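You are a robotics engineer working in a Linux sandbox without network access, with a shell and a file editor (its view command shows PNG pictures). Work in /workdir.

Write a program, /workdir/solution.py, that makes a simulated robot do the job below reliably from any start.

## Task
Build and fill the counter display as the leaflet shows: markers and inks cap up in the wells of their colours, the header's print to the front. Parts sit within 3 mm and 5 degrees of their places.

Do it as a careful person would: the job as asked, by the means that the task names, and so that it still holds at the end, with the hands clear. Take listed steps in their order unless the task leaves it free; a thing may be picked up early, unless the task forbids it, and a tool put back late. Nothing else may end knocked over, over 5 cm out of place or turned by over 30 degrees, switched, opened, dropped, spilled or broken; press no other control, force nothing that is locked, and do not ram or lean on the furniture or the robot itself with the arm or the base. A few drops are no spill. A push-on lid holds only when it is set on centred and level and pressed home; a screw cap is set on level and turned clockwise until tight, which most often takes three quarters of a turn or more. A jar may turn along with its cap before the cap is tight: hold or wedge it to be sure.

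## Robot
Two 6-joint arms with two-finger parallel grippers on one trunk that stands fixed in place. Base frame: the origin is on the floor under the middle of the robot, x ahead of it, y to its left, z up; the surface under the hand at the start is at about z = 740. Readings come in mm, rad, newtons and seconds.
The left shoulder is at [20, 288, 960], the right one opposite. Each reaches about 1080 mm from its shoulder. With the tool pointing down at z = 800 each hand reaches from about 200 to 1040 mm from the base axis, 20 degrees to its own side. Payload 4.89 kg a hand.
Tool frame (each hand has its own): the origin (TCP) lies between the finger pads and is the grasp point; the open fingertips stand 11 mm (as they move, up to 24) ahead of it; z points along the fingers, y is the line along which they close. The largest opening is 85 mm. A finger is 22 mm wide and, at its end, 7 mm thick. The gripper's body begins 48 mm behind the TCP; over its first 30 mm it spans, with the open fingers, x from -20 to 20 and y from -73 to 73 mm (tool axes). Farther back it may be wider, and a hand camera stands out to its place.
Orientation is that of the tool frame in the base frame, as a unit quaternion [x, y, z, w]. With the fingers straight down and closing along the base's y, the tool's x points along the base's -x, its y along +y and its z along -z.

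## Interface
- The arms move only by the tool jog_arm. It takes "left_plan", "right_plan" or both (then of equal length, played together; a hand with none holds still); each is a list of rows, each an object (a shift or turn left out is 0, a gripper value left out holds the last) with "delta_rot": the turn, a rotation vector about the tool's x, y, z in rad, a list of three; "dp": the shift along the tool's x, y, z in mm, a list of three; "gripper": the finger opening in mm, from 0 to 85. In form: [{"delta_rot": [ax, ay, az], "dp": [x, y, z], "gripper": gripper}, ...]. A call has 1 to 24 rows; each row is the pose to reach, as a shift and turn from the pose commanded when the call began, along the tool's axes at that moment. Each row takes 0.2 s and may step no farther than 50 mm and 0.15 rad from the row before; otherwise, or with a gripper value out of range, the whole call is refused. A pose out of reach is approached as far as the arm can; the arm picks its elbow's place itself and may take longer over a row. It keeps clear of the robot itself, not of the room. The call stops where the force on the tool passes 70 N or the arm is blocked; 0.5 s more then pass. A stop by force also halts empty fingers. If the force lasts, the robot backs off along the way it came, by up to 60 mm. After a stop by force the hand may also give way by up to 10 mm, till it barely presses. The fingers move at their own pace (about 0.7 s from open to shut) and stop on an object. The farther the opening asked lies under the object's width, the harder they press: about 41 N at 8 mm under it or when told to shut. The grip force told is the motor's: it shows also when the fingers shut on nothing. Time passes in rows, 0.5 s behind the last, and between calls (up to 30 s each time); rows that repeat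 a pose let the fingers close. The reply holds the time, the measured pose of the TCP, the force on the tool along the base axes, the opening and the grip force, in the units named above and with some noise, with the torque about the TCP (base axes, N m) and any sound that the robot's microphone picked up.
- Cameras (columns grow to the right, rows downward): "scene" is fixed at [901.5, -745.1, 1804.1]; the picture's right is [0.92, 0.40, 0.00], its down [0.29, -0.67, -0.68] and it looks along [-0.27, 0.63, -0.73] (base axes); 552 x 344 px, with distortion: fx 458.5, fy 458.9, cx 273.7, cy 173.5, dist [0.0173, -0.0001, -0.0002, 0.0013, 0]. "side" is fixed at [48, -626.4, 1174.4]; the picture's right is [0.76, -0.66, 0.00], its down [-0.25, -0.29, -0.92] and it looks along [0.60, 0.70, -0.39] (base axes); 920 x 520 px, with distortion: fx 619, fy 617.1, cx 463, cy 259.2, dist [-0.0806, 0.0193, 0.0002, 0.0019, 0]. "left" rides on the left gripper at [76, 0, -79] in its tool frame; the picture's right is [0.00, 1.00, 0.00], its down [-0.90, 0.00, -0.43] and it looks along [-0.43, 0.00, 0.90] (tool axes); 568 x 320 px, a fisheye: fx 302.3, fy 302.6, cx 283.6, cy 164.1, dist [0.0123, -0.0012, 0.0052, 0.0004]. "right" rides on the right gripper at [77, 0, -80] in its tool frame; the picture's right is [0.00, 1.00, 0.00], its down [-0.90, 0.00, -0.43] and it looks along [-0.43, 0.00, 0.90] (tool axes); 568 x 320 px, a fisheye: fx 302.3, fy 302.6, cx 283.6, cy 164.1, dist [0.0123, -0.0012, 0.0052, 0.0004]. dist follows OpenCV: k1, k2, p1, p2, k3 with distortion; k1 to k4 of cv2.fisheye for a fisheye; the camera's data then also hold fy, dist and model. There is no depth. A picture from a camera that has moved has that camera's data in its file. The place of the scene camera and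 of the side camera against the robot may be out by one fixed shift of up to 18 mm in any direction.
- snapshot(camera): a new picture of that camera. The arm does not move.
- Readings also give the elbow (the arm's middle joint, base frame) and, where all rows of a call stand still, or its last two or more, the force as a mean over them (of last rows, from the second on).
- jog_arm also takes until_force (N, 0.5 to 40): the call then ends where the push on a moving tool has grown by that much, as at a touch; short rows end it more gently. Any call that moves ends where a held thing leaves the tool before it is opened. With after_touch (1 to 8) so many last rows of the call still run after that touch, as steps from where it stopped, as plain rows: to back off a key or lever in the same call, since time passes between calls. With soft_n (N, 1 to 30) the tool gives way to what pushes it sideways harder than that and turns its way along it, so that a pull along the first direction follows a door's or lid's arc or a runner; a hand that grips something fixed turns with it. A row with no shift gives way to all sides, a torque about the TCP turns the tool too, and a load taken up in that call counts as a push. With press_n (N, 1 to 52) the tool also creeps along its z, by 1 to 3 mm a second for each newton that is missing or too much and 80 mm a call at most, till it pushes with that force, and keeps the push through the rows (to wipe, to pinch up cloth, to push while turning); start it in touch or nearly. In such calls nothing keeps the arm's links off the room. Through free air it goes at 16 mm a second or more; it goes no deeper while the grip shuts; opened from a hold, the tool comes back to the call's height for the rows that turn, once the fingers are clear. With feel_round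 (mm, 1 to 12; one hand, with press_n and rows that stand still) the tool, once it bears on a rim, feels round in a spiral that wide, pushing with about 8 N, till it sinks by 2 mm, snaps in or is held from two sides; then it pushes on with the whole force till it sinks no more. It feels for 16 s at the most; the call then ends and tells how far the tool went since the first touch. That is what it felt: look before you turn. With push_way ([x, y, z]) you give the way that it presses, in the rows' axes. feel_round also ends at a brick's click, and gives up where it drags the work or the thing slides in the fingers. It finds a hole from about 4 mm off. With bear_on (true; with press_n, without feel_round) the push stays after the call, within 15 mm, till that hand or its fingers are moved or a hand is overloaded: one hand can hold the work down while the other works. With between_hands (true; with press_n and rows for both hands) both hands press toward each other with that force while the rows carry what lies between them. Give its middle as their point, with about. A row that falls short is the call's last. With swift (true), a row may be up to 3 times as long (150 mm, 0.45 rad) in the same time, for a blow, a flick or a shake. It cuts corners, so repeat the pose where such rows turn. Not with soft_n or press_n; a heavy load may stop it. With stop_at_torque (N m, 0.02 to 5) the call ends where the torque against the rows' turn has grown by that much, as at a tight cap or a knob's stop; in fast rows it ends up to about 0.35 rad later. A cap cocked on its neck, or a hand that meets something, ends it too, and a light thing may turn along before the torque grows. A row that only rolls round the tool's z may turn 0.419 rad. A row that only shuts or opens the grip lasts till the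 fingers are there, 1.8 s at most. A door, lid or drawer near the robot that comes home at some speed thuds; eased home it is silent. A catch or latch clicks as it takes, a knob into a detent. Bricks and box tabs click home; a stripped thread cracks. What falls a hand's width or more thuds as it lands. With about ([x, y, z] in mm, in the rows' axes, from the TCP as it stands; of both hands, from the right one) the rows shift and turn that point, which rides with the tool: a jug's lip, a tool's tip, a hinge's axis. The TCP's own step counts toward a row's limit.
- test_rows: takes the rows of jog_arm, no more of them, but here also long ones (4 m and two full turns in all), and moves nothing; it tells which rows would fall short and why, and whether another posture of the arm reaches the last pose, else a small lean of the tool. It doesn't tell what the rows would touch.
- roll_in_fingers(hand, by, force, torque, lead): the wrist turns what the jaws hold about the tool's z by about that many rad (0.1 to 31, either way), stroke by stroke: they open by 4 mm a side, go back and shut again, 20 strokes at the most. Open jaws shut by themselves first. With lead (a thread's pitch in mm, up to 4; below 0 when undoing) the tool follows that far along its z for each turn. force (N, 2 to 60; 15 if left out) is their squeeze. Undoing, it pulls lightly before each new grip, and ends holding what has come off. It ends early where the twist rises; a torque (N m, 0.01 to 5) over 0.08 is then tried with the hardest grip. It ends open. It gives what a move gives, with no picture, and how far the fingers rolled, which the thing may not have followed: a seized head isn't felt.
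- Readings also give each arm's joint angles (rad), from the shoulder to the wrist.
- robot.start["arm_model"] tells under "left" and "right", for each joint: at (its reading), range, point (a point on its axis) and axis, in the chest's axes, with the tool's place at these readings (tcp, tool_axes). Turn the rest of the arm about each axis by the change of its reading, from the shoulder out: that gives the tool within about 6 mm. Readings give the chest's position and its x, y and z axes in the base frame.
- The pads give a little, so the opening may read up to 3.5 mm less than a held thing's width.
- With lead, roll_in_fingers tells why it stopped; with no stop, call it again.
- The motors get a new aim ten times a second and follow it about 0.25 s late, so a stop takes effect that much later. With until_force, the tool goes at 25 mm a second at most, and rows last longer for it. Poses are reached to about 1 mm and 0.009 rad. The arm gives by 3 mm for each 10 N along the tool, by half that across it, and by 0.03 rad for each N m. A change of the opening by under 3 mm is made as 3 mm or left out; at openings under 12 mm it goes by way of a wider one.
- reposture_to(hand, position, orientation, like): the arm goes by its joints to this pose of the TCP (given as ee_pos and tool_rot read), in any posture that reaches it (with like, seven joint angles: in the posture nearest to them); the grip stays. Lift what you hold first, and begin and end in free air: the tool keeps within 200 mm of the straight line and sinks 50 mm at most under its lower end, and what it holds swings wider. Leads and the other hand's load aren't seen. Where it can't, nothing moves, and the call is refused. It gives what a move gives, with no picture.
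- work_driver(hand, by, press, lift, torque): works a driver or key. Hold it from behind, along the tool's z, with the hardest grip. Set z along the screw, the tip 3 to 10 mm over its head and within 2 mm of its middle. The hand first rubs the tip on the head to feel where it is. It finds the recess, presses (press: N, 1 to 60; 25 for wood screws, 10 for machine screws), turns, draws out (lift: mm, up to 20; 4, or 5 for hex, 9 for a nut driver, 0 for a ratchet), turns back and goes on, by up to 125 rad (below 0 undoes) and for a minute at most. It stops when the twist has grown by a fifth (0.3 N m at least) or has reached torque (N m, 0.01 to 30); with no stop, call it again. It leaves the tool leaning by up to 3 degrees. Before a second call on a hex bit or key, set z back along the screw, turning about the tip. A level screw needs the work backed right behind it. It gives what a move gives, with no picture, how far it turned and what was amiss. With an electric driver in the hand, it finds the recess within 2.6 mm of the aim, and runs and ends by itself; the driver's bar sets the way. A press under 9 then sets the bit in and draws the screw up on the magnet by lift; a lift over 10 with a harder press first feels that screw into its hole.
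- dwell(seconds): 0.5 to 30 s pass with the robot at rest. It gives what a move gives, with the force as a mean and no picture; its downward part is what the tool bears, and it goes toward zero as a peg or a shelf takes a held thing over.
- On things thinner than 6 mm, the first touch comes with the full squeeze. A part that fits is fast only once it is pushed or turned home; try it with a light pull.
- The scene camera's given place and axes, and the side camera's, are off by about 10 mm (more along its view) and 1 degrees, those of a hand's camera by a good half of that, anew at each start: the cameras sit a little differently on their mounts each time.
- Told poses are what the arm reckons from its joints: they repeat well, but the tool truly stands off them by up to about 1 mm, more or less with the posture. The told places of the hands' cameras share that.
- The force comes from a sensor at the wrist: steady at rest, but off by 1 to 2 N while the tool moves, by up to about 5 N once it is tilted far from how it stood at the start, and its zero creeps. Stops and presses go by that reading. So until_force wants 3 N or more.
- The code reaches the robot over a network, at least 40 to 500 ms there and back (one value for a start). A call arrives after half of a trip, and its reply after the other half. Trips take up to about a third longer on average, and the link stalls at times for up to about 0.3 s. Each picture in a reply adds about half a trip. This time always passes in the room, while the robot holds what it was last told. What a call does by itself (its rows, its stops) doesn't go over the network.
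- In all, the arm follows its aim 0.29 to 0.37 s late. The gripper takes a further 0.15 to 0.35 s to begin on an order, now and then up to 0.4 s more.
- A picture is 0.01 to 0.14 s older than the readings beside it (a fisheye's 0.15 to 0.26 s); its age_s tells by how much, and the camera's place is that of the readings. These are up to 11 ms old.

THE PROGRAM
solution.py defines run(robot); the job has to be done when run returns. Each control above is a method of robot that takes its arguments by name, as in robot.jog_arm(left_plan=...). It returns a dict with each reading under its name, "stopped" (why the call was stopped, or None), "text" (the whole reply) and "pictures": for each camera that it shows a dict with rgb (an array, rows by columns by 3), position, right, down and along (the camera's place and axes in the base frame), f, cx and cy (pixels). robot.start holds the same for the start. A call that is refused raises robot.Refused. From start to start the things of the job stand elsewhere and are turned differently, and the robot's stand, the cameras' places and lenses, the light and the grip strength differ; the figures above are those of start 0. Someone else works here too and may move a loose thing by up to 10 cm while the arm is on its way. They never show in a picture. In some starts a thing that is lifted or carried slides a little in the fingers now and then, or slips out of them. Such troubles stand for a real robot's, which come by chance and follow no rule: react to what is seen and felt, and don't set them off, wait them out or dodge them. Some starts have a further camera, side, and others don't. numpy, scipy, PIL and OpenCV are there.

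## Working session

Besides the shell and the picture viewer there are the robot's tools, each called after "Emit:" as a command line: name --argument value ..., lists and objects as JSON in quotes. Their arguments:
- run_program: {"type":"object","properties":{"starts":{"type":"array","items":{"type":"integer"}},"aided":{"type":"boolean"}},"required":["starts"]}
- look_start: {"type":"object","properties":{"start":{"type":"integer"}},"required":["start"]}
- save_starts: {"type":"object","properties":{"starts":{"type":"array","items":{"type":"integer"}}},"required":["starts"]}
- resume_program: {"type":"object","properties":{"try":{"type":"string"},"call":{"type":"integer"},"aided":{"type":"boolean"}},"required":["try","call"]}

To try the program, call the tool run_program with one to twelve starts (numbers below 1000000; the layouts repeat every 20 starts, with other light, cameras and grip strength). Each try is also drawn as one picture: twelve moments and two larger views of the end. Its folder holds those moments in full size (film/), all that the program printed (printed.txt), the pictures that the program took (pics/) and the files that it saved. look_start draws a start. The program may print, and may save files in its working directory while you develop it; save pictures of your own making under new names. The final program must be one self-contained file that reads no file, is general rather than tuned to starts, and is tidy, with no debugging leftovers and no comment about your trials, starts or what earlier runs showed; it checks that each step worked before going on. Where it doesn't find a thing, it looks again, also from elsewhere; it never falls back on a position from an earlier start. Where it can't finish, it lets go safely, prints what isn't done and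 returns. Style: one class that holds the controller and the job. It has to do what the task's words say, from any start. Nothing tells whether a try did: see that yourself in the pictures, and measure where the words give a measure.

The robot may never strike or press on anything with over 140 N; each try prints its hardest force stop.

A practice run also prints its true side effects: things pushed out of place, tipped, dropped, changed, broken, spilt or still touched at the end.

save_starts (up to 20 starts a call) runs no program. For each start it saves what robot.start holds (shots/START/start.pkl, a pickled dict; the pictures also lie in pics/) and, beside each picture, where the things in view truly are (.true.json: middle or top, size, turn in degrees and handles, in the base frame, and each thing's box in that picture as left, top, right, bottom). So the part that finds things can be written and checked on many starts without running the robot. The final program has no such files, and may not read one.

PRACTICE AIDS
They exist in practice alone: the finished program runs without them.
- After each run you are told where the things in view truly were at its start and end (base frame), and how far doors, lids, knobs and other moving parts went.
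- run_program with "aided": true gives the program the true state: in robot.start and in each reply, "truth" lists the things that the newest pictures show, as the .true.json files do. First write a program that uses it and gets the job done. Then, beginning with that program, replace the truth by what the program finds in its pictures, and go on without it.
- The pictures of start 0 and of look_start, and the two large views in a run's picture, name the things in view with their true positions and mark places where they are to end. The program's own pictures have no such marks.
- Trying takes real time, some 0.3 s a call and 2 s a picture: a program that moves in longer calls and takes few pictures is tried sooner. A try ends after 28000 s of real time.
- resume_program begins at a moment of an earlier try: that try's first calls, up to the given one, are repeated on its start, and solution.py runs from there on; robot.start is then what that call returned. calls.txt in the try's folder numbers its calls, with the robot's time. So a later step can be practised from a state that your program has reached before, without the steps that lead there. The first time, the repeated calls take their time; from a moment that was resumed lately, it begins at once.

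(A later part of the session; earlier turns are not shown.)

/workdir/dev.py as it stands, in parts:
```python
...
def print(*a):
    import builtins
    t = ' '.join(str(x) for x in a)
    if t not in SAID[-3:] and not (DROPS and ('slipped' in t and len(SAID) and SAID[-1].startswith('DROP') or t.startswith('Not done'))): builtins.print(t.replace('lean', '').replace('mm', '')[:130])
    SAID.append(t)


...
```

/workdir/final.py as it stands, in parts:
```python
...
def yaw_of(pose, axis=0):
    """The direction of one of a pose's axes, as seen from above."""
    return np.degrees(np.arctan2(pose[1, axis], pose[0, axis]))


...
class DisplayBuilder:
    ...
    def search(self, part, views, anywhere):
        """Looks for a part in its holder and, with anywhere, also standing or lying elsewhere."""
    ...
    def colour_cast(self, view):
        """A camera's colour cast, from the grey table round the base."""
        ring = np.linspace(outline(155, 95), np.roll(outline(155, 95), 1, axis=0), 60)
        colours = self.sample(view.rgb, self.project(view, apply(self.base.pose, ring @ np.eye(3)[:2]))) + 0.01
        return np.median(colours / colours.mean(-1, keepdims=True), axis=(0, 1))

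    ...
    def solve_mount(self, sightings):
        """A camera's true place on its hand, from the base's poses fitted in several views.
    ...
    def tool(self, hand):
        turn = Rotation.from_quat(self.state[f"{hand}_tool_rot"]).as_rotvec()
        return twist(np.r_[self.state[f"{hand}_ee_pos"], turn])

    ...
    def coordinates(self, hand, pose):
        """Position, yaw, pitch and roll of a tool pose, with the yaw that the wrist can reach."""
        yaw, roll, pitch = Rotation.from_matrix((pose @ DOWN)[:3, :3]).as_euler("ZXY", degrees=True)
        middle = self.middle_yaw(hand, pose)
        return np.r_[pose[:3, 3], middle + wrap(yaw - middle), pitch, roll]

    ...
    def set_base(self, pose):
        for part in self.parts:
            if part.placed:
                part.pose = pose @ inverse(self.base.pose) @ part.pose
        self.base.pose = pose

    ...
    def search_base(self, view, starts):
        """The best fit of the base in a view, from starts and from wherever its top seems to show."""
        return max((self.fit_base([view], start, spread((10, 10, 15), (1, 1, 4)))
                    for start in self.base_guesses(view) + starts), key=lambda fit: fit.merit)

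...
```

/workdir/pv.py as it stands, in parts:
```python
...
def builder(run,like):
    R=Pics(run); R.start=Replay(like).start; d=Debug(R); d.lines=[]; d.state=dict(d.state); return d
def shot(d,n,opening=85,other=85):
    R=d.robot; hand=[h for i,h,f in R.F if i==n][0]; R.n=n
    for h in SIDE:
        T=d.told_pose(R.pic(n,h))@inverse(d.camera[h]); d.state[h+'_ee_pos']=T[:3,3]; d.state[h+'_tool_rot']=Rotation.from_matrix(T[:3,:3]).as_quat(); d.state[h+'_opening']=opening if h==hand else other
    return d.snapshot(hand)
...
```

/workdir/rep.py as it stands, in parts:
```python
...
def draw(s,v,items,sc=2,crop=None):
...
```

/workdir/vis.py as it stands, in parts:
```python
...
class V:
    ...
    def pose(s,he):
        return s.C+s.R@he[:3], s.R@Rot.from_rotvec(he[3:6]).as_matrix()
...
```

```bash
cd /workdir && sed -n 331,760p src/d_job.py
```

```text
                return Record(hand=hand, **vars(plan))

    @staticmethod
    def in_hand(part, tool):
        return inverse(tool) @ spun(part, part.pose, tool[:3, 1])

    # ------------------------------------------------------------ taking and placing

    def grip(self, part, plan, width):
        """Closes a hand on a part that is at least so wide there, looking again on the way down.

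        A grip that fails stays among the shunned ones.
        """
        hand, grasp, planned = plan.hand, plan.pose, self.in_hand(part, plan.pose)

        def look_again():
            self.follow(part, self.snapshot(hand))
            pose = spun(part, part.pose, (grasp @ planned)[:3, 1])
            if part.kind == "header":
                # Gripped at a lean, it would bind in its slot.
                pose = pose @ frame(roll=-np.degrees(pose[2, 1]))
            return pose @ inverse(planned)

        self.shunned.append(grasp)
        self.set_fingers(hand, plan.opening)
        self.travel(hand, raised(grasp, 110))
        for rise in (48, 0):
            target = raised(look_again(), rise)
            self.line_up(hand, target)
            if self.move(hand, target, step=5, touch=7) and self.tool(hand)[2, 3] > target[2, 3] + 3:
                raise RuntimeError("the fingers met something")
        target, free_force = look_again(), self.force(hand)
        if np.linalg.norm((target - self.tool(hand))[:2, 3]) > 4:
            raise RuntimeError("it has moved")
        self.wide_views = []
        self.set_fingers(hand, max(0, width - 9))
        if not max(1, width - 5) < self.opening(hand) < plan.opening - 4:
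            raise RuntimeError("the fingers did not close on it")
        self.shunned.pop()
        # The pads have centred and squared the part; the rest of the miss stays.
        miss = untwist(inverse(target) @ self.tool(hand)) * (1, 0, 1, 0, 1, 0)
        in_hand = inverse(twist(miss)) @ planned
        self.load = Record(hand=hand, part=part, gripped=in_hand, in_hand=in_hand, slid=0.0, knocked=False,
                           rest=self.tool(hand) @ in_hand, width=self.opening(hand), opening=plan.opening,
                           free_force=free_force)
        part.hidden, part.flat = 0, False

    def lift(self):
        """Draws the held part out of its holder, giving way sideways where it binds."""
        load, hand = self.load, self.load.hand
        for _ in range(5):
            push = (self.force(hand) - load.free_force) * (1, 1, 0)
            if np.linalg.norm(push) > 1.5:
                self.move(hand, frame(1.5 * unit(push) + 0.15 * push) @ self.tool(hand))
            load.rest = at_height(self.tool(hand) @ load.in_hand, load.rest[2, 3])
            if not self.move(hand, raised(load.rest, 40) @ inverse(load.in_hand), step=5, touch=15):
                break
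        else:
            raise RuntimeError("it sticks in its holder")

    def take(self, part):
        """Gets an upright part into a hand. False if it can't be gripped as it is."""
        grasp = part.pose[2, 2] > 0.8 and self.choose(part, self.best_grasp)
        if not grasp:
            return False
        self.grip(part, grasp, part.width)
        self.lift()
        found = self.measure_grip([self.snapshot(grasp.hand)])
        if self.load.slid > 12:
            raise RuntimeError("it has slid in the fingers")
        if found and found.share > 0.55:
            self.centre_camera()
        return True

    def rearrange(self, part):
        """Stands a fallen part up on the table or, where there is no room for that, moves it into the open."""
        plan = self.choose(part, self.plan_stand_up) or self.choose(part, self.plan_lay_out)
        if not plan:
            raise RuntimeError("there is no room to take hold of it")
        points = apply(inverse(plan.pose) @ part.pose, part.skin)
        self.grip(part, plan, np.ptp(points[abs(points[:, 0]) < 9, 1]))
        self.lift()
        self.load.rest = plan.end @ self.load.in_hand
        self.put_down()

    def release(self):
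        load, self.load = self.load, None
        self.set_fingers(load.hand, load.opening)
        load.part.seen = load.part.pose[:3, 3]

    def lower(self, target):
        """Lowers the held part until it bears. A marker pivots between the pads under more than a light push."""
        step, touch = (1.5, 6) if self.load.part.kind == "marker" else (2.5, 13)
        self.move(self.load.hand, target, step, touch)

    def put_down(self):
        """Sets a held part down at its rest: where it was taken from, unless it was given a new one."""
        load, hand = self.load, self.load.hand
        home = load.rest @ inverse(load.in_hand)
        off = untwist(inverse(home) @ self.tool(hand))
        if np.linalg.norm((home - self.tool(hand))[:2, 3]) > 25 or np.linalg.norm(off[3:]) > 0.2:
            self.travel(hand, raised(home, 60))
            self.move(hand, raised(home, 60), step=12)
        for offset in OFFSETS:
            target = frame(offset) @ home
            self.line_up(hand, target, load.in_hand[:3, 3])
            self.lower(raised(target, -4))
            if self.tool(hand)[2, 3] < target[2, 3] + 6 or offset == OFFSETS[-1]:
                break
            self.move(hand, raised(self.tool(hand), 7), step=4)
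        self.release()

    def post_watcher(self, hand, part):
        """Sets the other hand's camera where it sees a part's place from the side."""
        watcher, goal = OTHER[hand], self.base.pose @ part.goal
        yaws = [-SIDE[watcher] * yaw for yaw in (30, 50, 70, 90, 110, 130)]
        across = {yaw: abs(np.sin(np.radians(yaw - yaw_of(self.tool(hand))))) for yaw in yaws}
        for yaw, pitch in product(sorted(yaws, key=across.get, reverse=True), (-28, -15)):
            if self.look(watcher, apply(goal, 60 * UP), yaw, pitch, 450) is not None:
                return [watcher]
        return []

    def sight(self, cameras):
        """Measures the base and the held part in the same pictures. False if the base has moved off."""
        views = self.track_base([self.snapshot(camera) for camera in cameras])
        if views:
            self.measure_grip(views)
        return bool(views)

    def withdraw(self, rise, free_force):
        """Draws the held part back after a miss. If the base comes along, sets it down and lets go."""
        hand = self.load.hand
        self.move(hand, raised(self.tool(hand), rise), step=4)
        if self.force(hand)[2] < free_force - 2:
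            self.move(hand, raised(self.tool(hand), -rise - 8), step=2.5, touch=20)
            self.release()
            raise RuntimeError("it has jammed")

    def insert(self, spin, cameras):
        """Lowers the held part into its place, feeling for the opening. False if the base has moved off."""
        load, hand, part = self.load, self.load.hand, self.load.part

        def seat():
            return self.base.pose @ part.goal @ spin @ inverse(load.in_hand)

        def height():
            return self.tool(hand)[2, 3] - seat()[2, 3]

        if not self.sight(cameras):
            return False
        rim = part.rims[-1]
        self.line_up(hand, seat(), load.in_hand[:3, 3])
        self.move(hand, raised(seat(), rim + 5), step=5, touch=8)
        for attempt, offset in enumerate(OFFSETS[:1] + OFFSETS):
            if not self.sight(cameras):
                return False
            if height() < rim + 2:
                self.move(hand, raised(self.tool(hand), rim + 5 - height()), step=4)
            target = seat() @ frame(offset)
            self.line_up(hand, target, load.in_hand[:3, 3])
            free_force = self.force(hand)[2]
            self.lower(raised(target, -6 - max(0, load.slid)))
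            # A marker would only pivot in the fingers if it were moved round on a rim.
            if height() > 4 and attempt and part.kind != "marker":
                self.feel_for_opening(hand)
            if height() < 4 and load.slid > 8:
                # If that slide was misjudged, the part still stands on a rim.
                self.sight(cameras)
            if height() < 4:
                return True
            rim = min((rim for rim in part.rims if rim > height() - 5), default=height())
            self.withdraw(max(5, rim + 6 - height()), free_force)
            load.knocked = True
            if len(cameras) == 1:
                cameras += self.post_watcher(hand, part)
        raise RuntimeError("it does not go in")

    def place(self):
        """Carries the held part over its place, seats it, lets go and checks it."""
        load, hand, part = self.load, self.load.hand, self.load.part
        for attempt in range(3):
            seat = self.best_seat(hand, part, load.in_hand)
            if seat is None:
                raise RuntimeError("there is no room to put it in")
            goal = self.base.pose @ part.goal
            tops = [apply(other.pose, other.skin)[:, 2].max() for other in self.parts if other.placed]
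            hover = raised(seat.pose, max(tops, default=TABLE_Z + BASE_TOP) + 35 - goal[2, 3])
            self.travel(hand, hover)
            if self.tool(hand)[2, 3] > hover[2, 3] + 20:
                self.move(hand, hover, step=12)
            cameras = [hand] + (self.post_watcher(hand, part) if attempt or part.kind == "header" else [])
            if self.insert(inverse(goal) @ seat.pose @ load.in_hand, cameras):
                break
            self.move(hand, raised(self.tool(hand), 80), step=10)
            self.find_base(OTHER[hand])
            self.park(OTHER[hand])
        else:
            raise RuntimeError("the base does not stay put")
        self.release()
        if not self.accept(part, cameras):
            raise RuntimeError("it does not show in its place")

    def accept(self, part, cameras):
        """Whether the part between the open fingers is in its place. The header is also rid of its lean."""
        if self.check(part, cameras) and part.kind == "header":
            self.straighten(part, cameras)
        return part.placed

    def straighten(self, part, cameras):
        """Tips the header to and fro with the open fingers as long as it leans too far in its slot.

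        Tipped right over, its foot slides to the far wall of the slot. Tipped back just past upright,
        it rests against that wall; how far that is, is learnt from which way it then leans.
        """
        hand, goal = cameras[0], self.base.pose @ part.goal
        hold, play, past = inverse(goal) @ self.tool(hand), (self.opening(hand) - part.width) / 2, 1.4
        hold[1:3, 3] = 0, part.grip[0]
        for attempt in range(12):
            lean = np.degrees((inverse(self.base.pose) @ part.pose)[1, 2])
            if not part.placed or abs(lean) < (1.2 if attempt else 1):
                return
            past += 0.6 * np.sign(lean) * (attempt > 0)
            if not self.move(hand, goal @ hold, step=5, touch=7):
                for shift in (play + 6, 1.5 - play):
                    self.move(hand, goal @ frame((0, shift, 0)) @ hold, step=2)
                for _ in range(20):
                    if (inverse(goal) @ self.tool(hand))[1, 3] > 0.2 - play - past:
                        self.move(hand, frame(-0.5 * goal[:3, 1]) @ self.tool(hand))
                self.move(hand, goal @ hold, step=2)
            self.check(part, cameras)
        part.placed = False

    # ------------------------------------------------------------ the job

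    def clear_hands(self):
        """Sets down what is held, eases any other grip and draws the hands up."""
        if self.load:
            self.park(OTHER[self.load.hand])
            self.put_down()
        for hand in SIDE:
            if self.state[f"{hand}_finger_force"] > 3:
                self.set_fingers(hand, min(85, self.opening(hand) + 16))
            if self.tool(hand)[2, 3] < SAFE_Z - 5:
                self.move(hand, at_height(self.tool(hand), SAFE_Z), step=15)

    def let_go(self):
        """Lowers a part that is still held straight down until it bears, and releases it."""
        if self.load:
            self.move(self.load.hand, at_height(self.tool(self.load.hand), TABLE_Z), step=5, touch=7)
            self.release()
            self.clear_hands()

    def install(self, part):
        """Brings one part to its place, looking for it anew after whatever goes wrong."""
        unseen = 0
        for attempt in range(12):
            try:
                if attempt:
                    self.clear_hands()
                    part.pose = None
                    if self.inspect(part):
                        return
                    self.find(part, anywhere=True)
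                if self.take(part):
                    return self.place()
                self.rearrange(part)
            except (RuntimeError, ValueError, self.robot.Refused) as trouble:
                print(f"{part.name}: {trouble}")
                unseen += part.pose is None
                if unseen == 2:
                    break
        raise RuntimeError(f"the {part.name} could not be put in")

    def build(self):
        try:
            for hand in SIDE:
                self.calibrate(hand)
            for hand in ("right", "left"):
                if self.leaflet is None:
                    self.park(OTHER[hand])
                    self.find_leaflet(hand)
                self.wide_views = []
                for part in sorted(self.parts, key=lambda part: part.kind == "cheek"):
                    if part.hand == hand:
                        self.find(part)
            for part in self.parts:
                self.install(part)
        except Exception as trouble:
            print(f"Stopped: {trouble}")
        for step in (self.clear_hands, self.let_go, lambda: self.park("right"), lambda: self.park("left")):
            try:
                step()
            except Exception as trouble:
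                print(f"While clearing the hands: {trouble}")
        missing = [part.name for part in self.parts if not part.placed]
        print(f"Not done: {', '.join(missing)}" if missing else "The display is built and filled.")


def run(robot):
    DisplayBuilder(robot).build()
```

```bash
cd /workdir && ls runs/036_start3003 | head -20; cat runs/036_start3003/printed.txt; sed -n 585,690p runs/036_start3003/calls.txt | cut -c1-220; cat pv.py; cat u4.py; cat src/e_debug.py
```

```text
calls.txt
film
film.png
pics
printed.txt
solution.py
The display is built and filled.
585 782.8 s jog_arm
586 787.7 s jog_arm
587 790.4 s jog_arm
588 790.4 s snapshot
589 790.5 s snapshot
590 792.2 s jog_arm
591 793.3 s jog_arm
592 794.4 s jog_arm
593 795.5 s jog_arm
594 797.6 s jog_arm
595 799.1 s jog_arm
596 799.1 s snapshot
597 799.2 s snapshot
598 801.0 s jog_arm
599 802.1 s jog_arm
600 803.1 s jog_arm
601 804.2 s jog_arm
602 806.9 s jog_arm
603 824.1 s jog_arm
604 826.0 s jog_arm
605 826.0 s snapshot
606 826.1 s snapshot
607 828.7 s jog_arm
608 829.8 s jog_arm
609 830.9 s jog_arm
610 834.8 s jog_arm
611 834.8 s snapshot
612 834.9 s snapshot
613 837.5 s jog_arm
614 837.6 s snapshot
615 837.7 s snapshot
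616 839.5 s jog_arm
617 842.7 s jog_arm
618 844.2 s jog_arm
619 845.0 s jog_arm
620 845.1 s snapshot
621 847.0 s jog_arm
622 847.1 s snapshot
623 847.1 s snapshot
624 849.9 s jog_arm
625 850.0 s test_rows
626 851.2 s jog_arm
627 855.7 s jog_arm
628 855.8 s test_rows
629 857.0 s jog_arm
630 860.5 s jog_arm
"""Views from a clean run's saved pictures."""
from rep import *
import json,glob,os
class Pics:
    class Refused(Exception): pass
    def __init__(s,run):
        s.run=run; s.log=[0]; s.truth=[]
        s.F=sorted((int(os.path.basename(f).split('_')[0]),f.split('_')[-1][:-4],f) for f in glob.glob(f'runs/{run}/pics/*.png') if f.endswith(('left.png','right.png')))
        s.start=None
    def pic(s,n,hand):
        f=[f for i,h,f in s.F if h==hand and i<=n][-1]; p=json.load(open(f[:-3]+'json')); p['rgb']=cv2.imread(f)[...,::-1]; return p
    def snapshot(s,camera): return dict(pictures={camera:s.pic(s.n,camera)})
def builder(run,like):
    R=Pics(run); R.start=Replay(like).start; d=Debug(R); d.lines=[]; d.state=dict(d.state); return d
def shot(d,n,opening=85,other=85):
    R=d.robot; hand=[h for i,h,f in R.F if i==n][0]; R.n=n
    for h in SIDE:
        T=d.told_pose(R.pic(n,h))@inverse(d.camera[h]); d.state[h+'_ee_pos']=T[:3,3]; d.state[h+'_tool_rot']=Rotation.from_matrix(T[:3,:3]).as_quat(); d.state[h+'_opening']=opening if h==hand else other
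    return d.snapshot(hand)
def calib(d):
    for hand in ('right','left'):
        N=[i for i,h,f in d.robot.F if h==hand and i>0][:6]; S=[]
        for n in N:
            v=shot(d,n); v.other_hand=[]; f=d.search_base(v,[])
            if f.share>.7: S.append((v,f.pose))
        d.mount[hand],pose,w=d.solve_mount(S); d.set_base(pose); d.tint[hand]=d.colour_cast(S[0][0]); print(hand,len(S),round(w,2),pose[:3,3],yaw_of(pose))
    for p in d.parts[:-1]: p.pose=d.base.pose@p.goal; p.placed=True
from pv import *
d=builder('032_start2001','033_start2001'); calib(d); H=d.parts[-1]; H.hidden=0; ims=[]; d.lines=[]
for a,b,c in ((624,626,627),(641,643,644)):
    V=[shot(d,a,34),shot(d,b,34),shot(d,c,85,34)]; H.placed=False
    d.confirm(H,V); V=d.track_base(V); print(d.confirm(H,V)); o=inverse(d.base.pose@H.goal)@H.pose; print(o[:3,3],o[:2,2]*57)
    goal=d.base.pose@H.goal
    ims.append(np.hstack([draw(d,v,[(H,H.pose)],2,c) for v,c in zip(V,((220,0,350,320),(220,0,350,320),(130,0,480,320)))]))
print('\n'.join(l for l in d.lines if 'base' in l)); cv2.imwrite('m.png',np.vstack(ims))


# ================================================================ development only
import pickle, time, traceback
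BIAS = 0
DROPS = 0
MOVES = 0
INSPECT = 0
ONLY = ()
SHORT = 1

SAID = []


def print(*a):
    import builtins
    t = ' '.join(str(x) for x in a)
    if t not in SAID[-3:] and not (DROPS and ('slipped' in t and len(SAID) and SAID[-1].startswith('DROP') or t.startswith('Not done'))): builtins.print(t.replace('lean', '').replace('mm', '')[:130])
    SAID.append(t)


class Recorder:
    def __init__(s, robot):
        s.r = robot; s.Refused = robot.Refused; s.start = robot.start; s.log = [('start', {}, s.pack(robot.start))]; s.truth = []
    def pack(s, r):
        r = {k: v for k, v in r.items() if k != 'text' or 'time_s' not in r}
        r['pictures'] = {k: dict(p, rgb=cv2.imencode('.png', p['rgb'], [cv2.IMWRITE_PNG_COMPRESSION, 6])[1]) for k, p in r.get('pictures', {}).items() if k in SIDE}
        return r
    def __getattr__(s, name):
        def call(**kw):
            r = getattr(s.r, name)(**kw)
            if 'truth' in r: s.truth = r['truth']
            s.log.append((name, kw, s.pack(r))); return r
        return call


class Debug(DisplayBuilder):
    lines = []; biased = None; drops = {}; skip = (); notes = []
    def __init__(s, robot):
        super().__init__(robot); g = np.random.default_rng(int(robot.start['pictures']['left']['rgb'].sum()))
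        s.drops = {s.parts[i].name: ('mid', g.uniform()) for i in (DROPS if isinstance(DROPS, tuple) else [g.choice(3), *g.choice(range(3, 9), 2, replace=False), g.choice(range(9, 12))] if DROPS else [])}
    def say(s, *a):
        s.lines.append(f"[{len(s.robot.log)} {s.state['time_s']:.0f}s] " + ' '.join(str(x) for x in a))
    def truth_of(s, part, pose):
        key = dict(cheek='cheek', bridge='bridge', header='header', marker=part.colour + ' refill marker', ink=part.colour + ' ink refill')[part.kind]
        c = apply(pose, (part.skin.min(0) + part.skin.max(0)) / 2)
        return min([t for t in s.robot.truth if key in t['name']], key=lambda t: np.linalg.norm(c - t['centre']), default=None)
    def true_of(s, part, pose):
        t = s.truth_of(part, pose); c = apply(pose, (part.skin.min(0) + part.skin.max(0)) / 2)
        return f"err {(c - t['centre']).round(1)} tilt {angle(pose[:3, 2], UP):.1f}/{t['tilt']}" if t else ''
    def best_fit(s, body, views, starts, sigma, axes=None):
        r = super().best_fit(body, views, starts, sigma, axes)
        import sys
        who = sys._getframe(1).f_code.co_name
        if r is None and not who.startswith('search'):
            q = s.fit(body, views, starts[0], sigma, axes); s.say('  ', who, body.name, 'NONE', round(q.share, 2), q.count, s.has_colour(body, views, q.pose), s.true_of(body, starts[0]))
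        elif r is not None: s.say('  ', who, body.name, len(starts), round(r.share, 2), r.count, s.true_of(body, r.pose))
        return r
    def fit_base(s, view, start, sigma):
        r = super().fit_base(view, start, sigma)
        s.say('   base', view[0].hand, round(r.share, 2), r.count, r.pose[:3, 3].round(1), round(yaw_of(r.pose), 1)); return r
    def move(s, hand, target, step=45, touch=None):
        if s.load and s.load.hand == hand and s.load.part.name in s.drops:
            stage, k = s.drops[s.load.part.name]; now = s.tool(hand); way = (target - now)[:3, 3]
            up = target[2, 3] - (s.load.rest @ inverse(s.load.in_hand))[2, 3]; want = 15 + 70 * k
            if stage == 'lift' and up > want and way[2] > 2 or stage == 'mid' and np.linalg.norm(way[:2]) > 100:
                P = s.path(hand, now, target, 2, 8)
                super().move(hand, raised(target, want - up) if stage == 'lift' else P[int(len(P) * (0.15 + 0.6 * k))], step)
                part = s.load.part; del s.drops[part.name]; s.say('DROP', stage, s.tool(hand)[:3, 3].round())
                s.jog(hand, [dict(gripper=part.width + 8)] * 4); s.jog(hand, [dict(dp=[0, 0, 0])] * 8)
                print('DROP', part.name)
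                s.jog(hand, [dict(gripper=max(0, part.width - 9))] * 5)
        if BIAS and (step, touch) in ((1.5, 6), (2.5, 13)) and s.tries == 0 and s.biased is not None: target = at_height(s.biased, target[2, 3]); s.biased = None
        r = super().move(hand, target, step, touch)
        if touch and (r or step < 3): s.say('  touch' if r else '  notouch', (s.tool(hand) - target)[:3, 3].round(1), s.state[hand + '_contact_force'], s.state['stopped'] if r and 'as was asked' not in s.state['stopped'] else '')
        if (step, touch) in ((1.5, 6), (2.5, 13)): s.tries += 1
        return r
    def measure_grip(s, views):
        r = super().measure_grip(views); x = s.load.slid
        s.say('   slide', round(x, 1), untwist(s.load.in_hand)[:3].round(1), 'y', round(apply(s.load.in_hand, (0, 0, s.load.part.grip[0]))[1], 2))
        if abs(x) > 3 and f'slid{x:.0f}' not in s.notes: s.notes.append(f'slid{x:.0f}')
        return r
    def lift(s):
        p = (s.force(s.load.hand) - s.load.free_force).round(1); s.say('  push', p)
        if np.linalg.norm(p[:2]) > 1.5: s.notes.append(f'push{np.linalg.norm(p[:2]):.0f}')
        super().lift()
    def grip(s, part, plan, width):
        s.say('  grasp', plan.hand, s.coordinates(plan.hand, plan.pose).round(), round(plan.opening), 'part', part.pose[:3, 3].round(), part.pose[:3, 2].round(2), 'flat', part.flat); super().grip(part, plan, width)
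    def rearrange(s, part):
        s.say('REARRANGE', part.name, s.true_of(part, part.pose)); super().rearrange(part)
    def plan_stand_up(s, hand, part):
        r = super().plan_stand_up(hand, part); s.say('  plan_stand_up', hand, r and s.coordinates(hand, r.end).round())
        if r: s.notes.append('standup')
        return r
    def plan_lay_out(s, hand, part):
        t = time.process_time(); r = super().plan_lay_out(hand, part); s.say('  plan_lay_out', hand, r and s.coordinates(hand, r.end).round(), round(time.process_time() - t))
        if r: s.notes.append('layout')
        return r
    def install(s, part):
        if ONLY and part.kind not in ONLY or part.kind in s.skip: return
        s.say('INSTALL', part.name); s.tries = 0; s.notes = []
        if MOVES: s.mislead(part)
        if INSPECT and part.name[:4] in ('blac', 'blue', 'firs', 'brid', 'head', 'purp'): s.probe(part, 'empty')
        try: super().install(part)
        except RuntimeError as e:
            if not DROPS: raise
            if part.kind == 'cheek': s.skip = ('bridge',)
            print('GAVE UP', part.name); s.clear_hands(); return
        if INSPECT and part.name[:4] in ('blac', 'blue', 'firs', 'brid', 'head', 'purp'): s.probe(part, 'full')
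        off = inverse(s.base.pose @ part.goal) @ part.pose
        s.say('DONE', part.name, s.tries, off[:3, 3].round(1), off[:2, 2].round(3) * 57)
        if s.tries > 1 or s.notes: print(part.name, 'tries', s.tries, *s.notes)
    def mislead(s, part):
        g = np.random.default_rng(len(s.robot.log) + int(s.base.pose[0, 3] * 100)); u = g.uniform()
        d, a, yaw = g.uniform(8, 100), g.uniform(0, 6.3), g.uniform(-12, 12)
        def about(c): return frame(c + (d * np.cos(a), d * np.sin(a), 0), yaw) @ frame(-c)
        if u < 0.3 or part.kind == 'header' and u < 0.6:
            s.set_base(about(s.base.pose[:3, 3]) @ s.base.pose); s.notes.append(f'BASE{d:.0f}')
        elif u > 0.7:
            m = about(part.pose[:3, 3]); s.notes.append(f'PART{d:.0f}')
            for p in s.parts:
                if p.kind == part.kind and not p.placed: p.pose = m @ p.pose; p.home = m @ p.home; p.seen = p.pose[:3, 3]
            s.wide_views = []
        s.say('MISLEAD', s.notes)
    def probe(s, part, what):
        keep = dict(vars(part)); part.seen = (s.base.pose @ part.goal)[:3, 3]; part.placed = False
        if what == 'full': part.pose = None
        base = s.base.pose; s.say('PROBE', what, part.name); r = s.inspect(part); s.say('PROBED', what, part.name, r); vars(part).update(keep)
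    def header_truth(s, part):
        s.snapshot(part.hand); T = s.robot.truth
        h = [t for t in T if 'header' in t['name']]; b = [t for t in T if 'base' in t['name']]
        if not (h and b): return 'no truth'
        y = s.base.pose[:3, 1]
        return f"{(np.array(h[0]['centre']) - b[0]['centre']) @ y - 56:.1f}mm"
    def check(s, part, cameras):
        r = super().check(part, cameras)
        if r and part.kind == 'header': s.notes.append(f'lean{(inverse(s.base.pose) @ part.pose)[1, 2] * 57.3:.1f}/{s.header_truth(part)}')
        return r
    def feel_for_opening(s, hand):
        a = s.tool(hand); t = s.state['time_s']; super().feel_for_opening(hand); m = (s.tool(hand) - a)[:3, 3].round(1)
        s.say('  feel', m, round(s.state['time_s'] - t), s.state[hand + '_contact_force'], (s.state['stopped'] or '')[28:90]); s.notes.append(f'feel{m[2]:.0f}')
    def line_up(s, hand, target, point=(0, 0, 0)):
        if BIAS and np.any(point) and s.tries == 0:
            t = np.random.default_rng(len(s.robot.log)).uniform(0, 6.3); target = frame((BIAS * np.cos(t), BIAS * np.sin(t), 0)) @ target; s.biased = target
        super().line_up(hand, target, point)
    def find(s, part, anywhere=False):
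        if anywhere and part.kind == 'header' and SHORT: raise KeyboardInterrupt
        super().find(part, anywhere)
    def clear_hands(s):
        s.say('CLEAR'); super().clear_hands()


def run(robot):
    np.set_printoptions(suppress=True)
    r = Recorder(robot); d = Debug(r)
    try: d.build()
    except KeyboardInterrupt: print('cut short')
    except Exception: print('CRASH', traceback.format_exc()[-420:])
    finally:
        pickle.dump(r.log, open('log.pkl', 'wb')); open('trace.txt', 'w').write('\n'.join(d.lines) + '\n')
```

```bash
cd /workdir && ls runs/036_start3003/pics | wc -l; ls runs/036_start3003/pics | grep png | tr '\n' ' '; echo; tail -120 runs/036_start3003/calls.txt | awk '{printf "%s %s %s; ", $1,$2,$4}'; cat rep.py; cat pp.py; ls shots | head -50
```

```text
286
000_left.png 000_right.png 000_scene.png 000_side.png 007_left.png 013_left.png 018_left.png 022_left.png 027_left.png 032_left.png 042_right.png 047_right.png 052_right.png 057_right.png 062_right.png 067_right.png 073_right.png 077_right.png 083_right.png 089_right.png 095_right.png 100_right.png 109_left.png 114_left.png 120_left.png 126_left.png 130_left.png 138_left.png 145_left.png 148_left.png 153_left.png 160_left.png 163_left.png 170_left.png 172_left.png 178_left.png 186_left.png 189_left.png 193_left.png 199_left.png 206_left.png 210_left.png 212_left.png 219_left.png 222_left.png 224_left.png 229_left.png 234_left.png 240_left.png 245_left.png 247_left.png 258_right.png 265_right.png 268_right.png 272_right.png 279_right.png 285_right.png 292_right.png 294_right.png 300_right.png 302_right.png 306_right.png 310_right.png 315_right.png 321_right.png 328_right.png 331_right.png 337_right.png 343_right.png 345_right.png 350_right.png 355_right.png 359_right.png 367_right.png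 369_right.png 375_right.png 378_right.png 381_right.png 386_right.png 391_right.png 397_right.png 408_right.png 410_right.png 416_right.png 419_right.png 422_right.png 426_right.png 431_right.png 434_right.png 442_right.png 444_right.png 450_right.png 454_right.png 456_right.png 460_right.png 466_right.png 472_right.png 481_right.png 483_right.png 491_right.png 494_right.png 496_right.png 500_right.png 505_right.png 510_right.png 518_right.png 520_right.png 526_right.png 533_right.png 536_right.png 540_right.png 545_right.png 549_right.png 558_right.png 560_right.png 566_right.png 570_right.png 574_right.png 578_right.png 583_right.png 588_right.png 592_right.png 594_right.png 606_left.png 611_left.png 614_left.png 619_left.png 630_right.png 631_left.png 632_right.png 639_left.png 640_right.png 647_left.png 648_right.png 657_left.png 658_right.png 663_left.png 664_right.png 666_left.png 667_right.png 672_left.png 674_left.png 675_right.png 
511 688.8 snapshot; 512 689.8 test_rows; 513 690.3 test_rows; 514 690.4 test_rows; 515 691.8 jog_arm; 516 694.8 jog_arm; 517 694.8 snapshot; 518 695.9 jog_arm; 519 697.0 jog_arm; 520 701.7 jog_arm; 521 701.8 snapshot; 522 702.9 jog_arm; 523 704.0 jog_arm; 524 706.8 jog_arm; 525 706.9 snapshot; 526 708.8 jog_arm; 527 709.7 jog_arm; 528 712.4 jog_arm; 529 712.4 snapshot; 530 713.1 test_rows; 531 713.2 test_rows; 532 715.1 jog_arm; 533 718.0 jog_arm; 534 718.1 snapshot; 535 719.6 jog_arm; 536 724.5 jog_arm; 537 727.3 jog_arm; 538 727.4 snapshot; 539 730.9 jog_arm; 540 732.2 jog_arm; 541 733.0 jog_arm; 542 733.1 snapshot; 543 735.0 jog_arm; 544 735.0 snapshot; 545 735.6 test_rows; 546 738.1 jog_arm; 547 741.3 jog_arm; 548 741.4 test_rows; 549 741.5 test_rows; 550 741.5 test_rows; 551 741.6 test_rows; 552 742.9 jog_arm; 553 743.8 jog_arm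; 554 743.8 test_rows; 555 747.1 jog_arm; 556 747.2 snapshot; 557 748.3 jog_arm; 558 749.4 jog_arm; 559 754.2 jog_arm; 560 755.6 jog_arm; 561 755.7 snapshot; 562 756.8 jog_arm; 563 759.7 jog_arm; 564 759.8 snapshot; 565 761.3 jog_arm; 566 762.2 jog_arm; 567 764.6 jog_arm; 568 764.7 snapshot; 569 764.8 test_rows; 570 764.9 test_rows; 571 766.8 jog_arm; 572 769.7 jog_arm; 573 769.8 test_rows; 574 769.8 test_rows; 575 774.3 jog_arm; 576 775.4 jog_arm; 577 776.8 jog_arm; 578 777.7 jog_arm; 579 777.7 snapshot; 580 777.8 snapshot; 581 777.9 snapshot; 582 779.6 jog_arm; 583 780.7 jog_arm; 584 781.8 jog_arm; 585 782.8 jog_arm; 586 787.7 jog_arm; 587 790.4 jog_arm; 588 790.4 snapshot; 589 790.5 snapshot; 590 792.2 jog_arm; 591 793.3 jog_arm; 592 794.4 jog_arm; 593 795.5 jog_arm; 594 797.6 jog_arm; 595 799.1 jog_arm; 596 799.1 snapshot; 597 799.2 snapshot; 598 801.0 jog_arm; 599 802.1 jog_arm; 600 803.1 jog_arm; 601 804.2 jog_arm; 602 806.9 jog_arm; 603 824.1 jog_arm; 604 826.0 jog_arm; 605 826.0 snapshot; 606 826.1 snapshot; 607 828.7 jog_arm; 608 829.8 jog_arm; 609 830.9 jog_arm; 610 834.8 jog_arm; 611 834.8 snapshot; 612 834.9 snapshot; 613 837.5 jog_arm; 614 837.6 snapshot; 615 837.7 snapshot; 616 839.5 jog_arm; 617 842.7 jog_arm; 618 844.2 jog_arm; 619 845.0 jog_arm; 620 845.1 snapshot; 621 847.0 jog_arm; 622 847.1 snapshot; 623 847.1 snapshot; 624 849.9 jog_arm; 625 850.0 test_rows; 626 851.2 jog_arm; 627 855.7 jog_arm; 628 855.8 test_rows; 629 857.0 jog_arm; 630 860.5 jog_arm; """Replays a recorded try through the present code: rep.py RUN [stop-call]; returns the builder."""
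import sys,pickle,cv2,numpy as np
import dev
from dev import *
from builtins import print
np.set_printoptions(suppress=True,linewidth=170,precision=2)
class End(BaseException): pass
def unpack(r):
    r=dict(r); r['pictures']={k:dict(p,rgb=cv2.imdecode(p['rgb'],1)) for k,p in r['pictures'].items()}; return r
class Replay:
    class Refused(Exception): pass
    def __init__(s,run,stop=10**9):
        s.L=pickle.load(open(f'runs/{run}/log.pkl','rb')); s.start=unpack(s.L[0][2]); s.log=[0]; s.truth=[]; s.stop=stop
    def __getattr__(s,name):
        def call(**kw):
            i=len(s.log)
            if i>=min(s.stop,len(s.L)) or s.L[i][0]!=name: print('replay ends at',i,name); raise End
            s.log.append(0); r=unpack(s.L[i][2]); s.truth=r.get('truth',s.truth); return r
        return call
def replay(run,stop=10**9):
    d=Debug(Replay(run,stop)); d.lines=[]
    try: d.build()
    except End: pass
    return d
def view_at(d,i):
    L=d.robot.L; j=max(k for k in range(i) if 'time_s' in L[k][2] and 'left_ee_pos' in L[k][2]); d.state=L[j][2]; d.robot.log=[0]*i; d.robot.stop=10**9
    return d.snapshot(L[i][1]['camera'])
def draw(s,v,items,sc=2,crop=None):
    im=cv2.resize((v.rgb*255).astype(np.uint8),None,fx=sc,fy=sc,interpolation=cv2.INTER_CUBIC)
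    for b,pose in items:
        P,T,O,C=s.contour(b,pose,v)
        if not len(P): continue
        R=pose[:3,:3].T
        n,e,f=s.match_edges(v,apply(pose,P),T@R,O@R,C,2); q=s.project(v,apply(pose,P))
        for a,ok in zip(q,f&(abs(((q-e)*n).sum(1))<.9)): cv2.circle(im,tuple(np.round((a+.5)*sc-.5).astype(int)),1,(0,255,0) if ok else (255,0,255),-1)
    im=im[::-1,::-1,::-1]
    if crop: im=im[crop[1]*sc:crop[3]*sc,crop[0]*sc:crop[2]*sc]
    return im.copy()
if __name__=='__main__':
    d=replay(sys.argv[1],*map(int,sys.argv[2:])); print('\n'.join(l for l in d.lines if 'base' not in l))
    if d.leaflet: print('leaflet',(d.leaflet[1]@frame((0,96,0)))[:2,3],yaw_of(d.leaflet[1]))
"""pp.py cols scale run n,n or a-b: montage of a run's own pictures."""
import sys,glob,os,cv2,numpy as np
cols=int(sys.argv[1]); sc=float(sys.argv[2]); ims=[]
for run,sel in zip(sys.argv[3::2],sys.argv[4::2]):
    F={int(os.path.basename(f).split('_')[0]):f for f in glob.glob(f'runs/{run}/pics/*.png') if 'left' in f or 'right' in f}
    for s in sel.split(','):
        a,b=(map(int,s.split('-'))) if '-' in s else (int(s),int(s))
        for n in sorted(F):
            if a<=n<=b:
                im=cv2.imread(F[n])[::-1,::-1]; im=cv2.resize(im,(int(568*sc),int(320*sc)),interpolation=cv2.INTER_CUBIC if sc>1 else cv2.INTER_AREA)
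                cv2.putText(im,run[-4:]+' '+os.path.basename(F[n])[:-4],(5,im.shape[0]-8),0,0.5,(0,255,255),1); ims.append(im)
while len(ims)%cols: ims.append(ims[0]*0)
cv2.imwrite('m.png',np.vstack([np.hstack(ims[i:i+cols]) for i in range(0,len(ims),cols)])); print(len(ims))
0
1
10
11
12
13
14
15
16
17
18
19
2
3
4
5
6
7
8
9
```

View /workdir/runs/036_start3003/film.png

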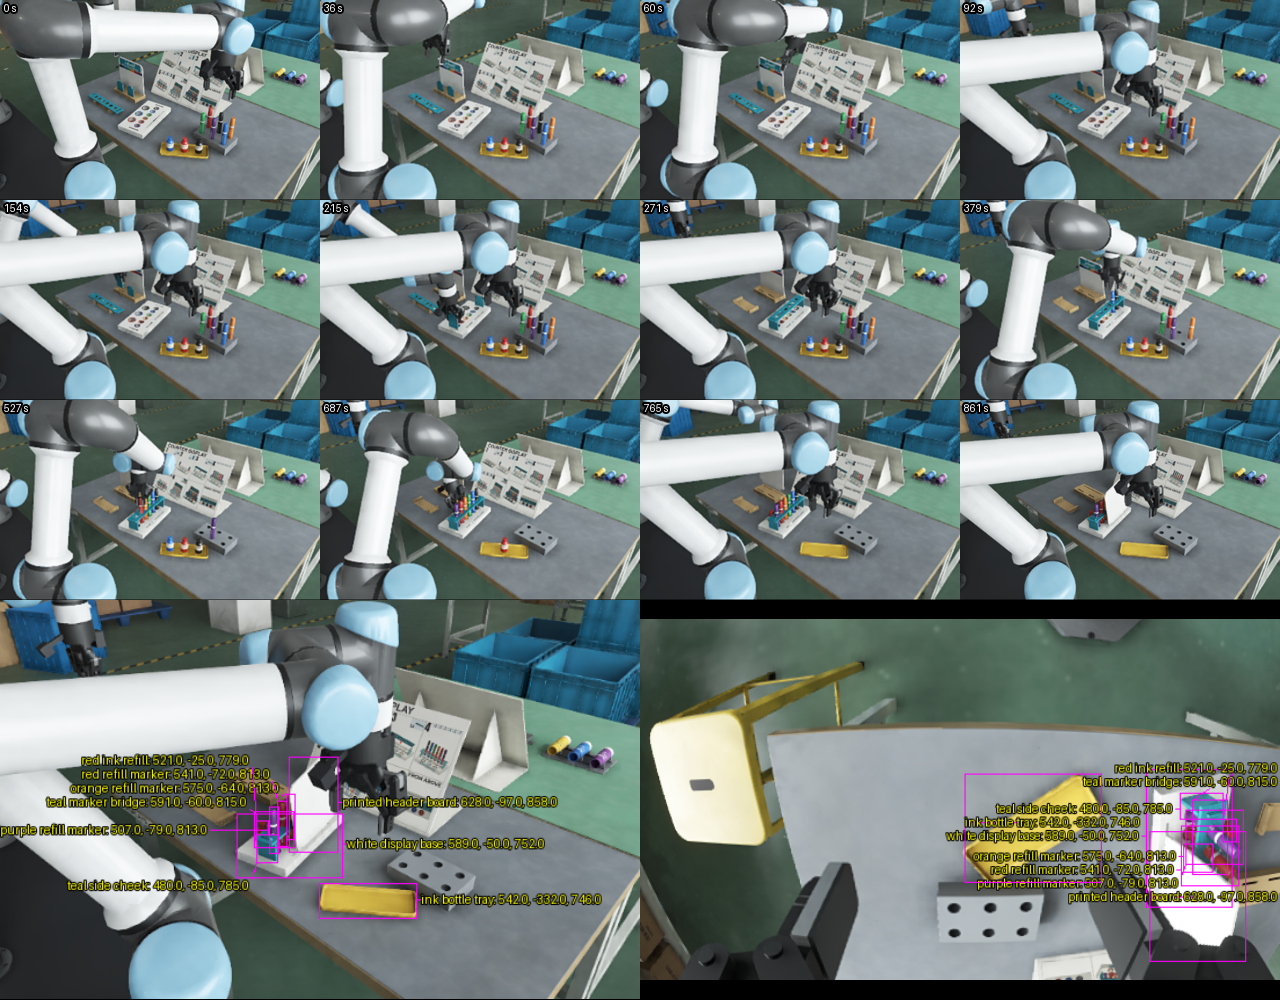

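```bash
cd /workdir && ls -d runs/03[3-5]* | tr '\n' ' '; echo; cat > w1.py <<'E'
from pv import *
import glob
like=sorted(glob.glob('runs/035_*'))[0][5:]
d=builder('036_start3003',like); 
R=d.robot
# hand camera offsets differ by start: take them from start pictures
for hand in ('left','right'):
    N=[i for i,h,f in R.F if h==hand and i>0][:6]; S=[]
    for n in N:
        v=shot(d,n); v.other_hand=[]; f=d.search_base(v,[])
        if f.share>.7: S.append((v,f.pose))
    d.mount[hand],pose,w=d.solve_mount(S); d.set_base(pose); d.tint[hand]=d.colour_cast(S[0][0]); print(hand,len(S),round(w,2),pose[:3,3],yaw_of(pose))
H=d.parts[-1]
ims=[]
for a,b in ((109,114),(120,126),(126,130)):
    V=[shot(d,a),shot(d,b)]
    for v in V: v.other_hand=[]
    H.pose=None; H.home=None; d.lines=[]
    ok=d.search(H,V,False); print(a,b,ok,d.lines, ok and (H.pose[:3,3],yaw_of(H.pose)))
    if ok: P=H.pose
for n in (109,114,120,126,130,606,611,614):
    v=shot(d,n,85 if n<600 else 34); v.other_hand=[]; ims.append(draw(d,v,[(H,P)],1))
    print(n,d.coordinates('left',d.tool('left')))
cv2.imwrite('m.png',np.vstack([np.hstack(ims[i:i+2]) for i in range(0,8,2)]))
E
python w1.py
```

```text
runs/033_start2001 runs/033_start2003 runs/034_start1081 runs/034_start1082 runs/034_start1083 runs/034_start1084 runs/034_start1085 runs/034_start1086 runs/034_start1087 runs/034_start1088 runs/034_start1089 runs/034_start1103 runs/034_start1123 runs/034_start2003 runs/035_start1090 runs/035_start1091 runs/035_start1092 runs/035_start1093 runs/035_start1094 runs/035_start1095 runs/035_start1096 runs/035_start1097 runs/035_start1098 runs/035_start1099 runs/035_start1100 runs/035_start1101 
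left 6 0.29 [588.82 -50.55 739.89] -167.38582064837743
right 6 0.27 [586.72 -51.15 739.2 ] -167.29990080059846
109 114 False [] False
120 126 False [] False
126 130 False [] FalseTraceback (most recent call last):
  File "/workdir/w1.py", line 22, in <module>
    v=shot(d,n,85 if n<600 else 34); v.other_hand=[]; ims.append(draw(d,v,[(H,P)],1))
                                                                              ^
NameError: name 'P' is not defined. Did you mean: 'UP'?
```

```bash
cd /workdir && python pp.py 3 0.8 036_start3003 73-153,606-619
```

```text
21
```

View /workdir/m.png

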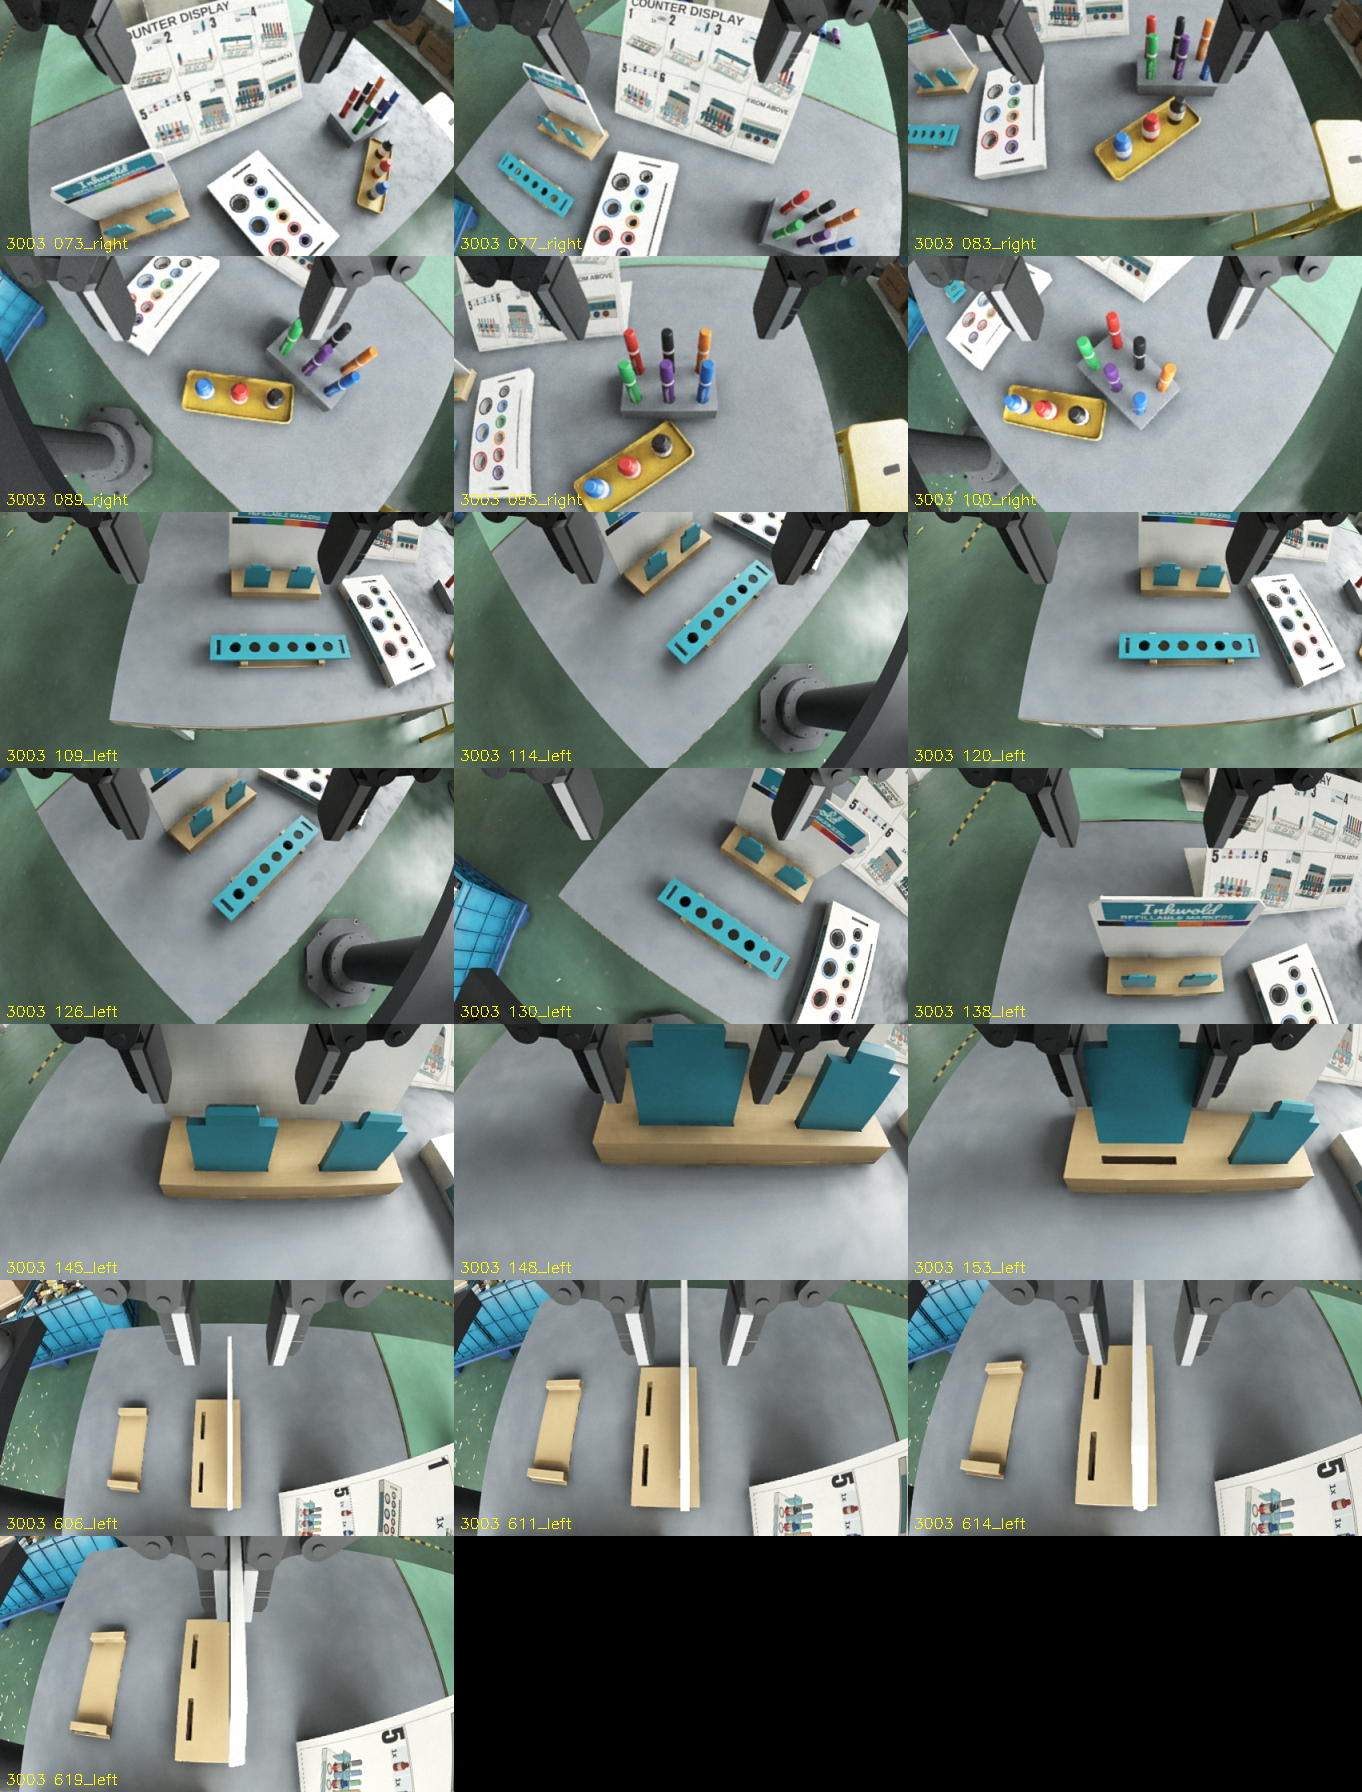

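```bash
cd /workdir && cat > w1.py <<'E'
from pv import *
import glob
like=sorted(glob.glob('runs/035_*'))[0][5:]
d=builder('036_start3003',like); 
R=d.robot
for hand in ('left','right'):
    N=[i for i,h,f in R.F if h==hand and i>0][:6]; S=[]
    for n in N:
        v=shot(d,n); v.other_hand=[]; f=d.search_base(v,[])
        if f.share>.7: S.append((v,f.pose))
    d.mount[hand],pose,w=d.solve_mount(S); d.set_base(pose); d.tint[hand]=d.colour_cast(S[0][0]); print(hand,len(S),round(w,2),pose[:3,3],yaw_of(pose))
H=d.parts[-1]
def views(N):
    V=[shot(d,n) for n in N]
    for v in V: v.other_hand=[]
    return V
print(d.search(d.parts[2],views((109,114)),False))
PP=[]
for N,a in (((120,126,130),True),((130,138),False)):
    V=views(N)
    H.pose=None; H.home=None; d.lines=[]
    ok=d.search(H,V,a); print(N,ok,d.lines[:3], ok and (H.pose[:3,3],yaw_of(H.pose),H.hidden))
    if ok: PP.append(H.pose)
ims=[]
for n in (120,130,138,606):
  for P in PP:
    v=shot(d,n,85 if n<600 else 34); v.other_hand=[]; ims.append(draw(d,v,[(H,P)],1))
  print(n,d.coordinates('left',d.tool('left')))
cv2.imwrite('m.png',np.vstack([np.hstack(ims[i:i+2]) for i in range(0,len(ims),2)]))
E
python w1.py
```

```text
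left 6 0.29 [588.82 -50.55 739.89] -167.38582064837743
right 6 0.27 [586.72 -51.15 739.2 ] -167.29990080059846
True
(120, 126, 130) True ['[1 0s]    search header 40 0.43 200 '] (array([718.78, 176.59, 744.18]), np.float64(-90.07999341043256), 762.0)
(130, 138) True ['[1 0s]    search header 40 0.84 620 '] (array([720.15, 199.  , 743.88]), np.float64(-89.87205796902936), 762.0)
120 [ 419.34  299.81 1061.68    0.41   -4.76    0.17]
130 [ 501.42  274.6  1084.5    34.98    9.92   -0.22]
138 [ 671.11  245.61 1083.87    0.93   -9.78    0.15]
606 [ 717.44  174.08 1080.66   90.13   -0.34    0.28]
```

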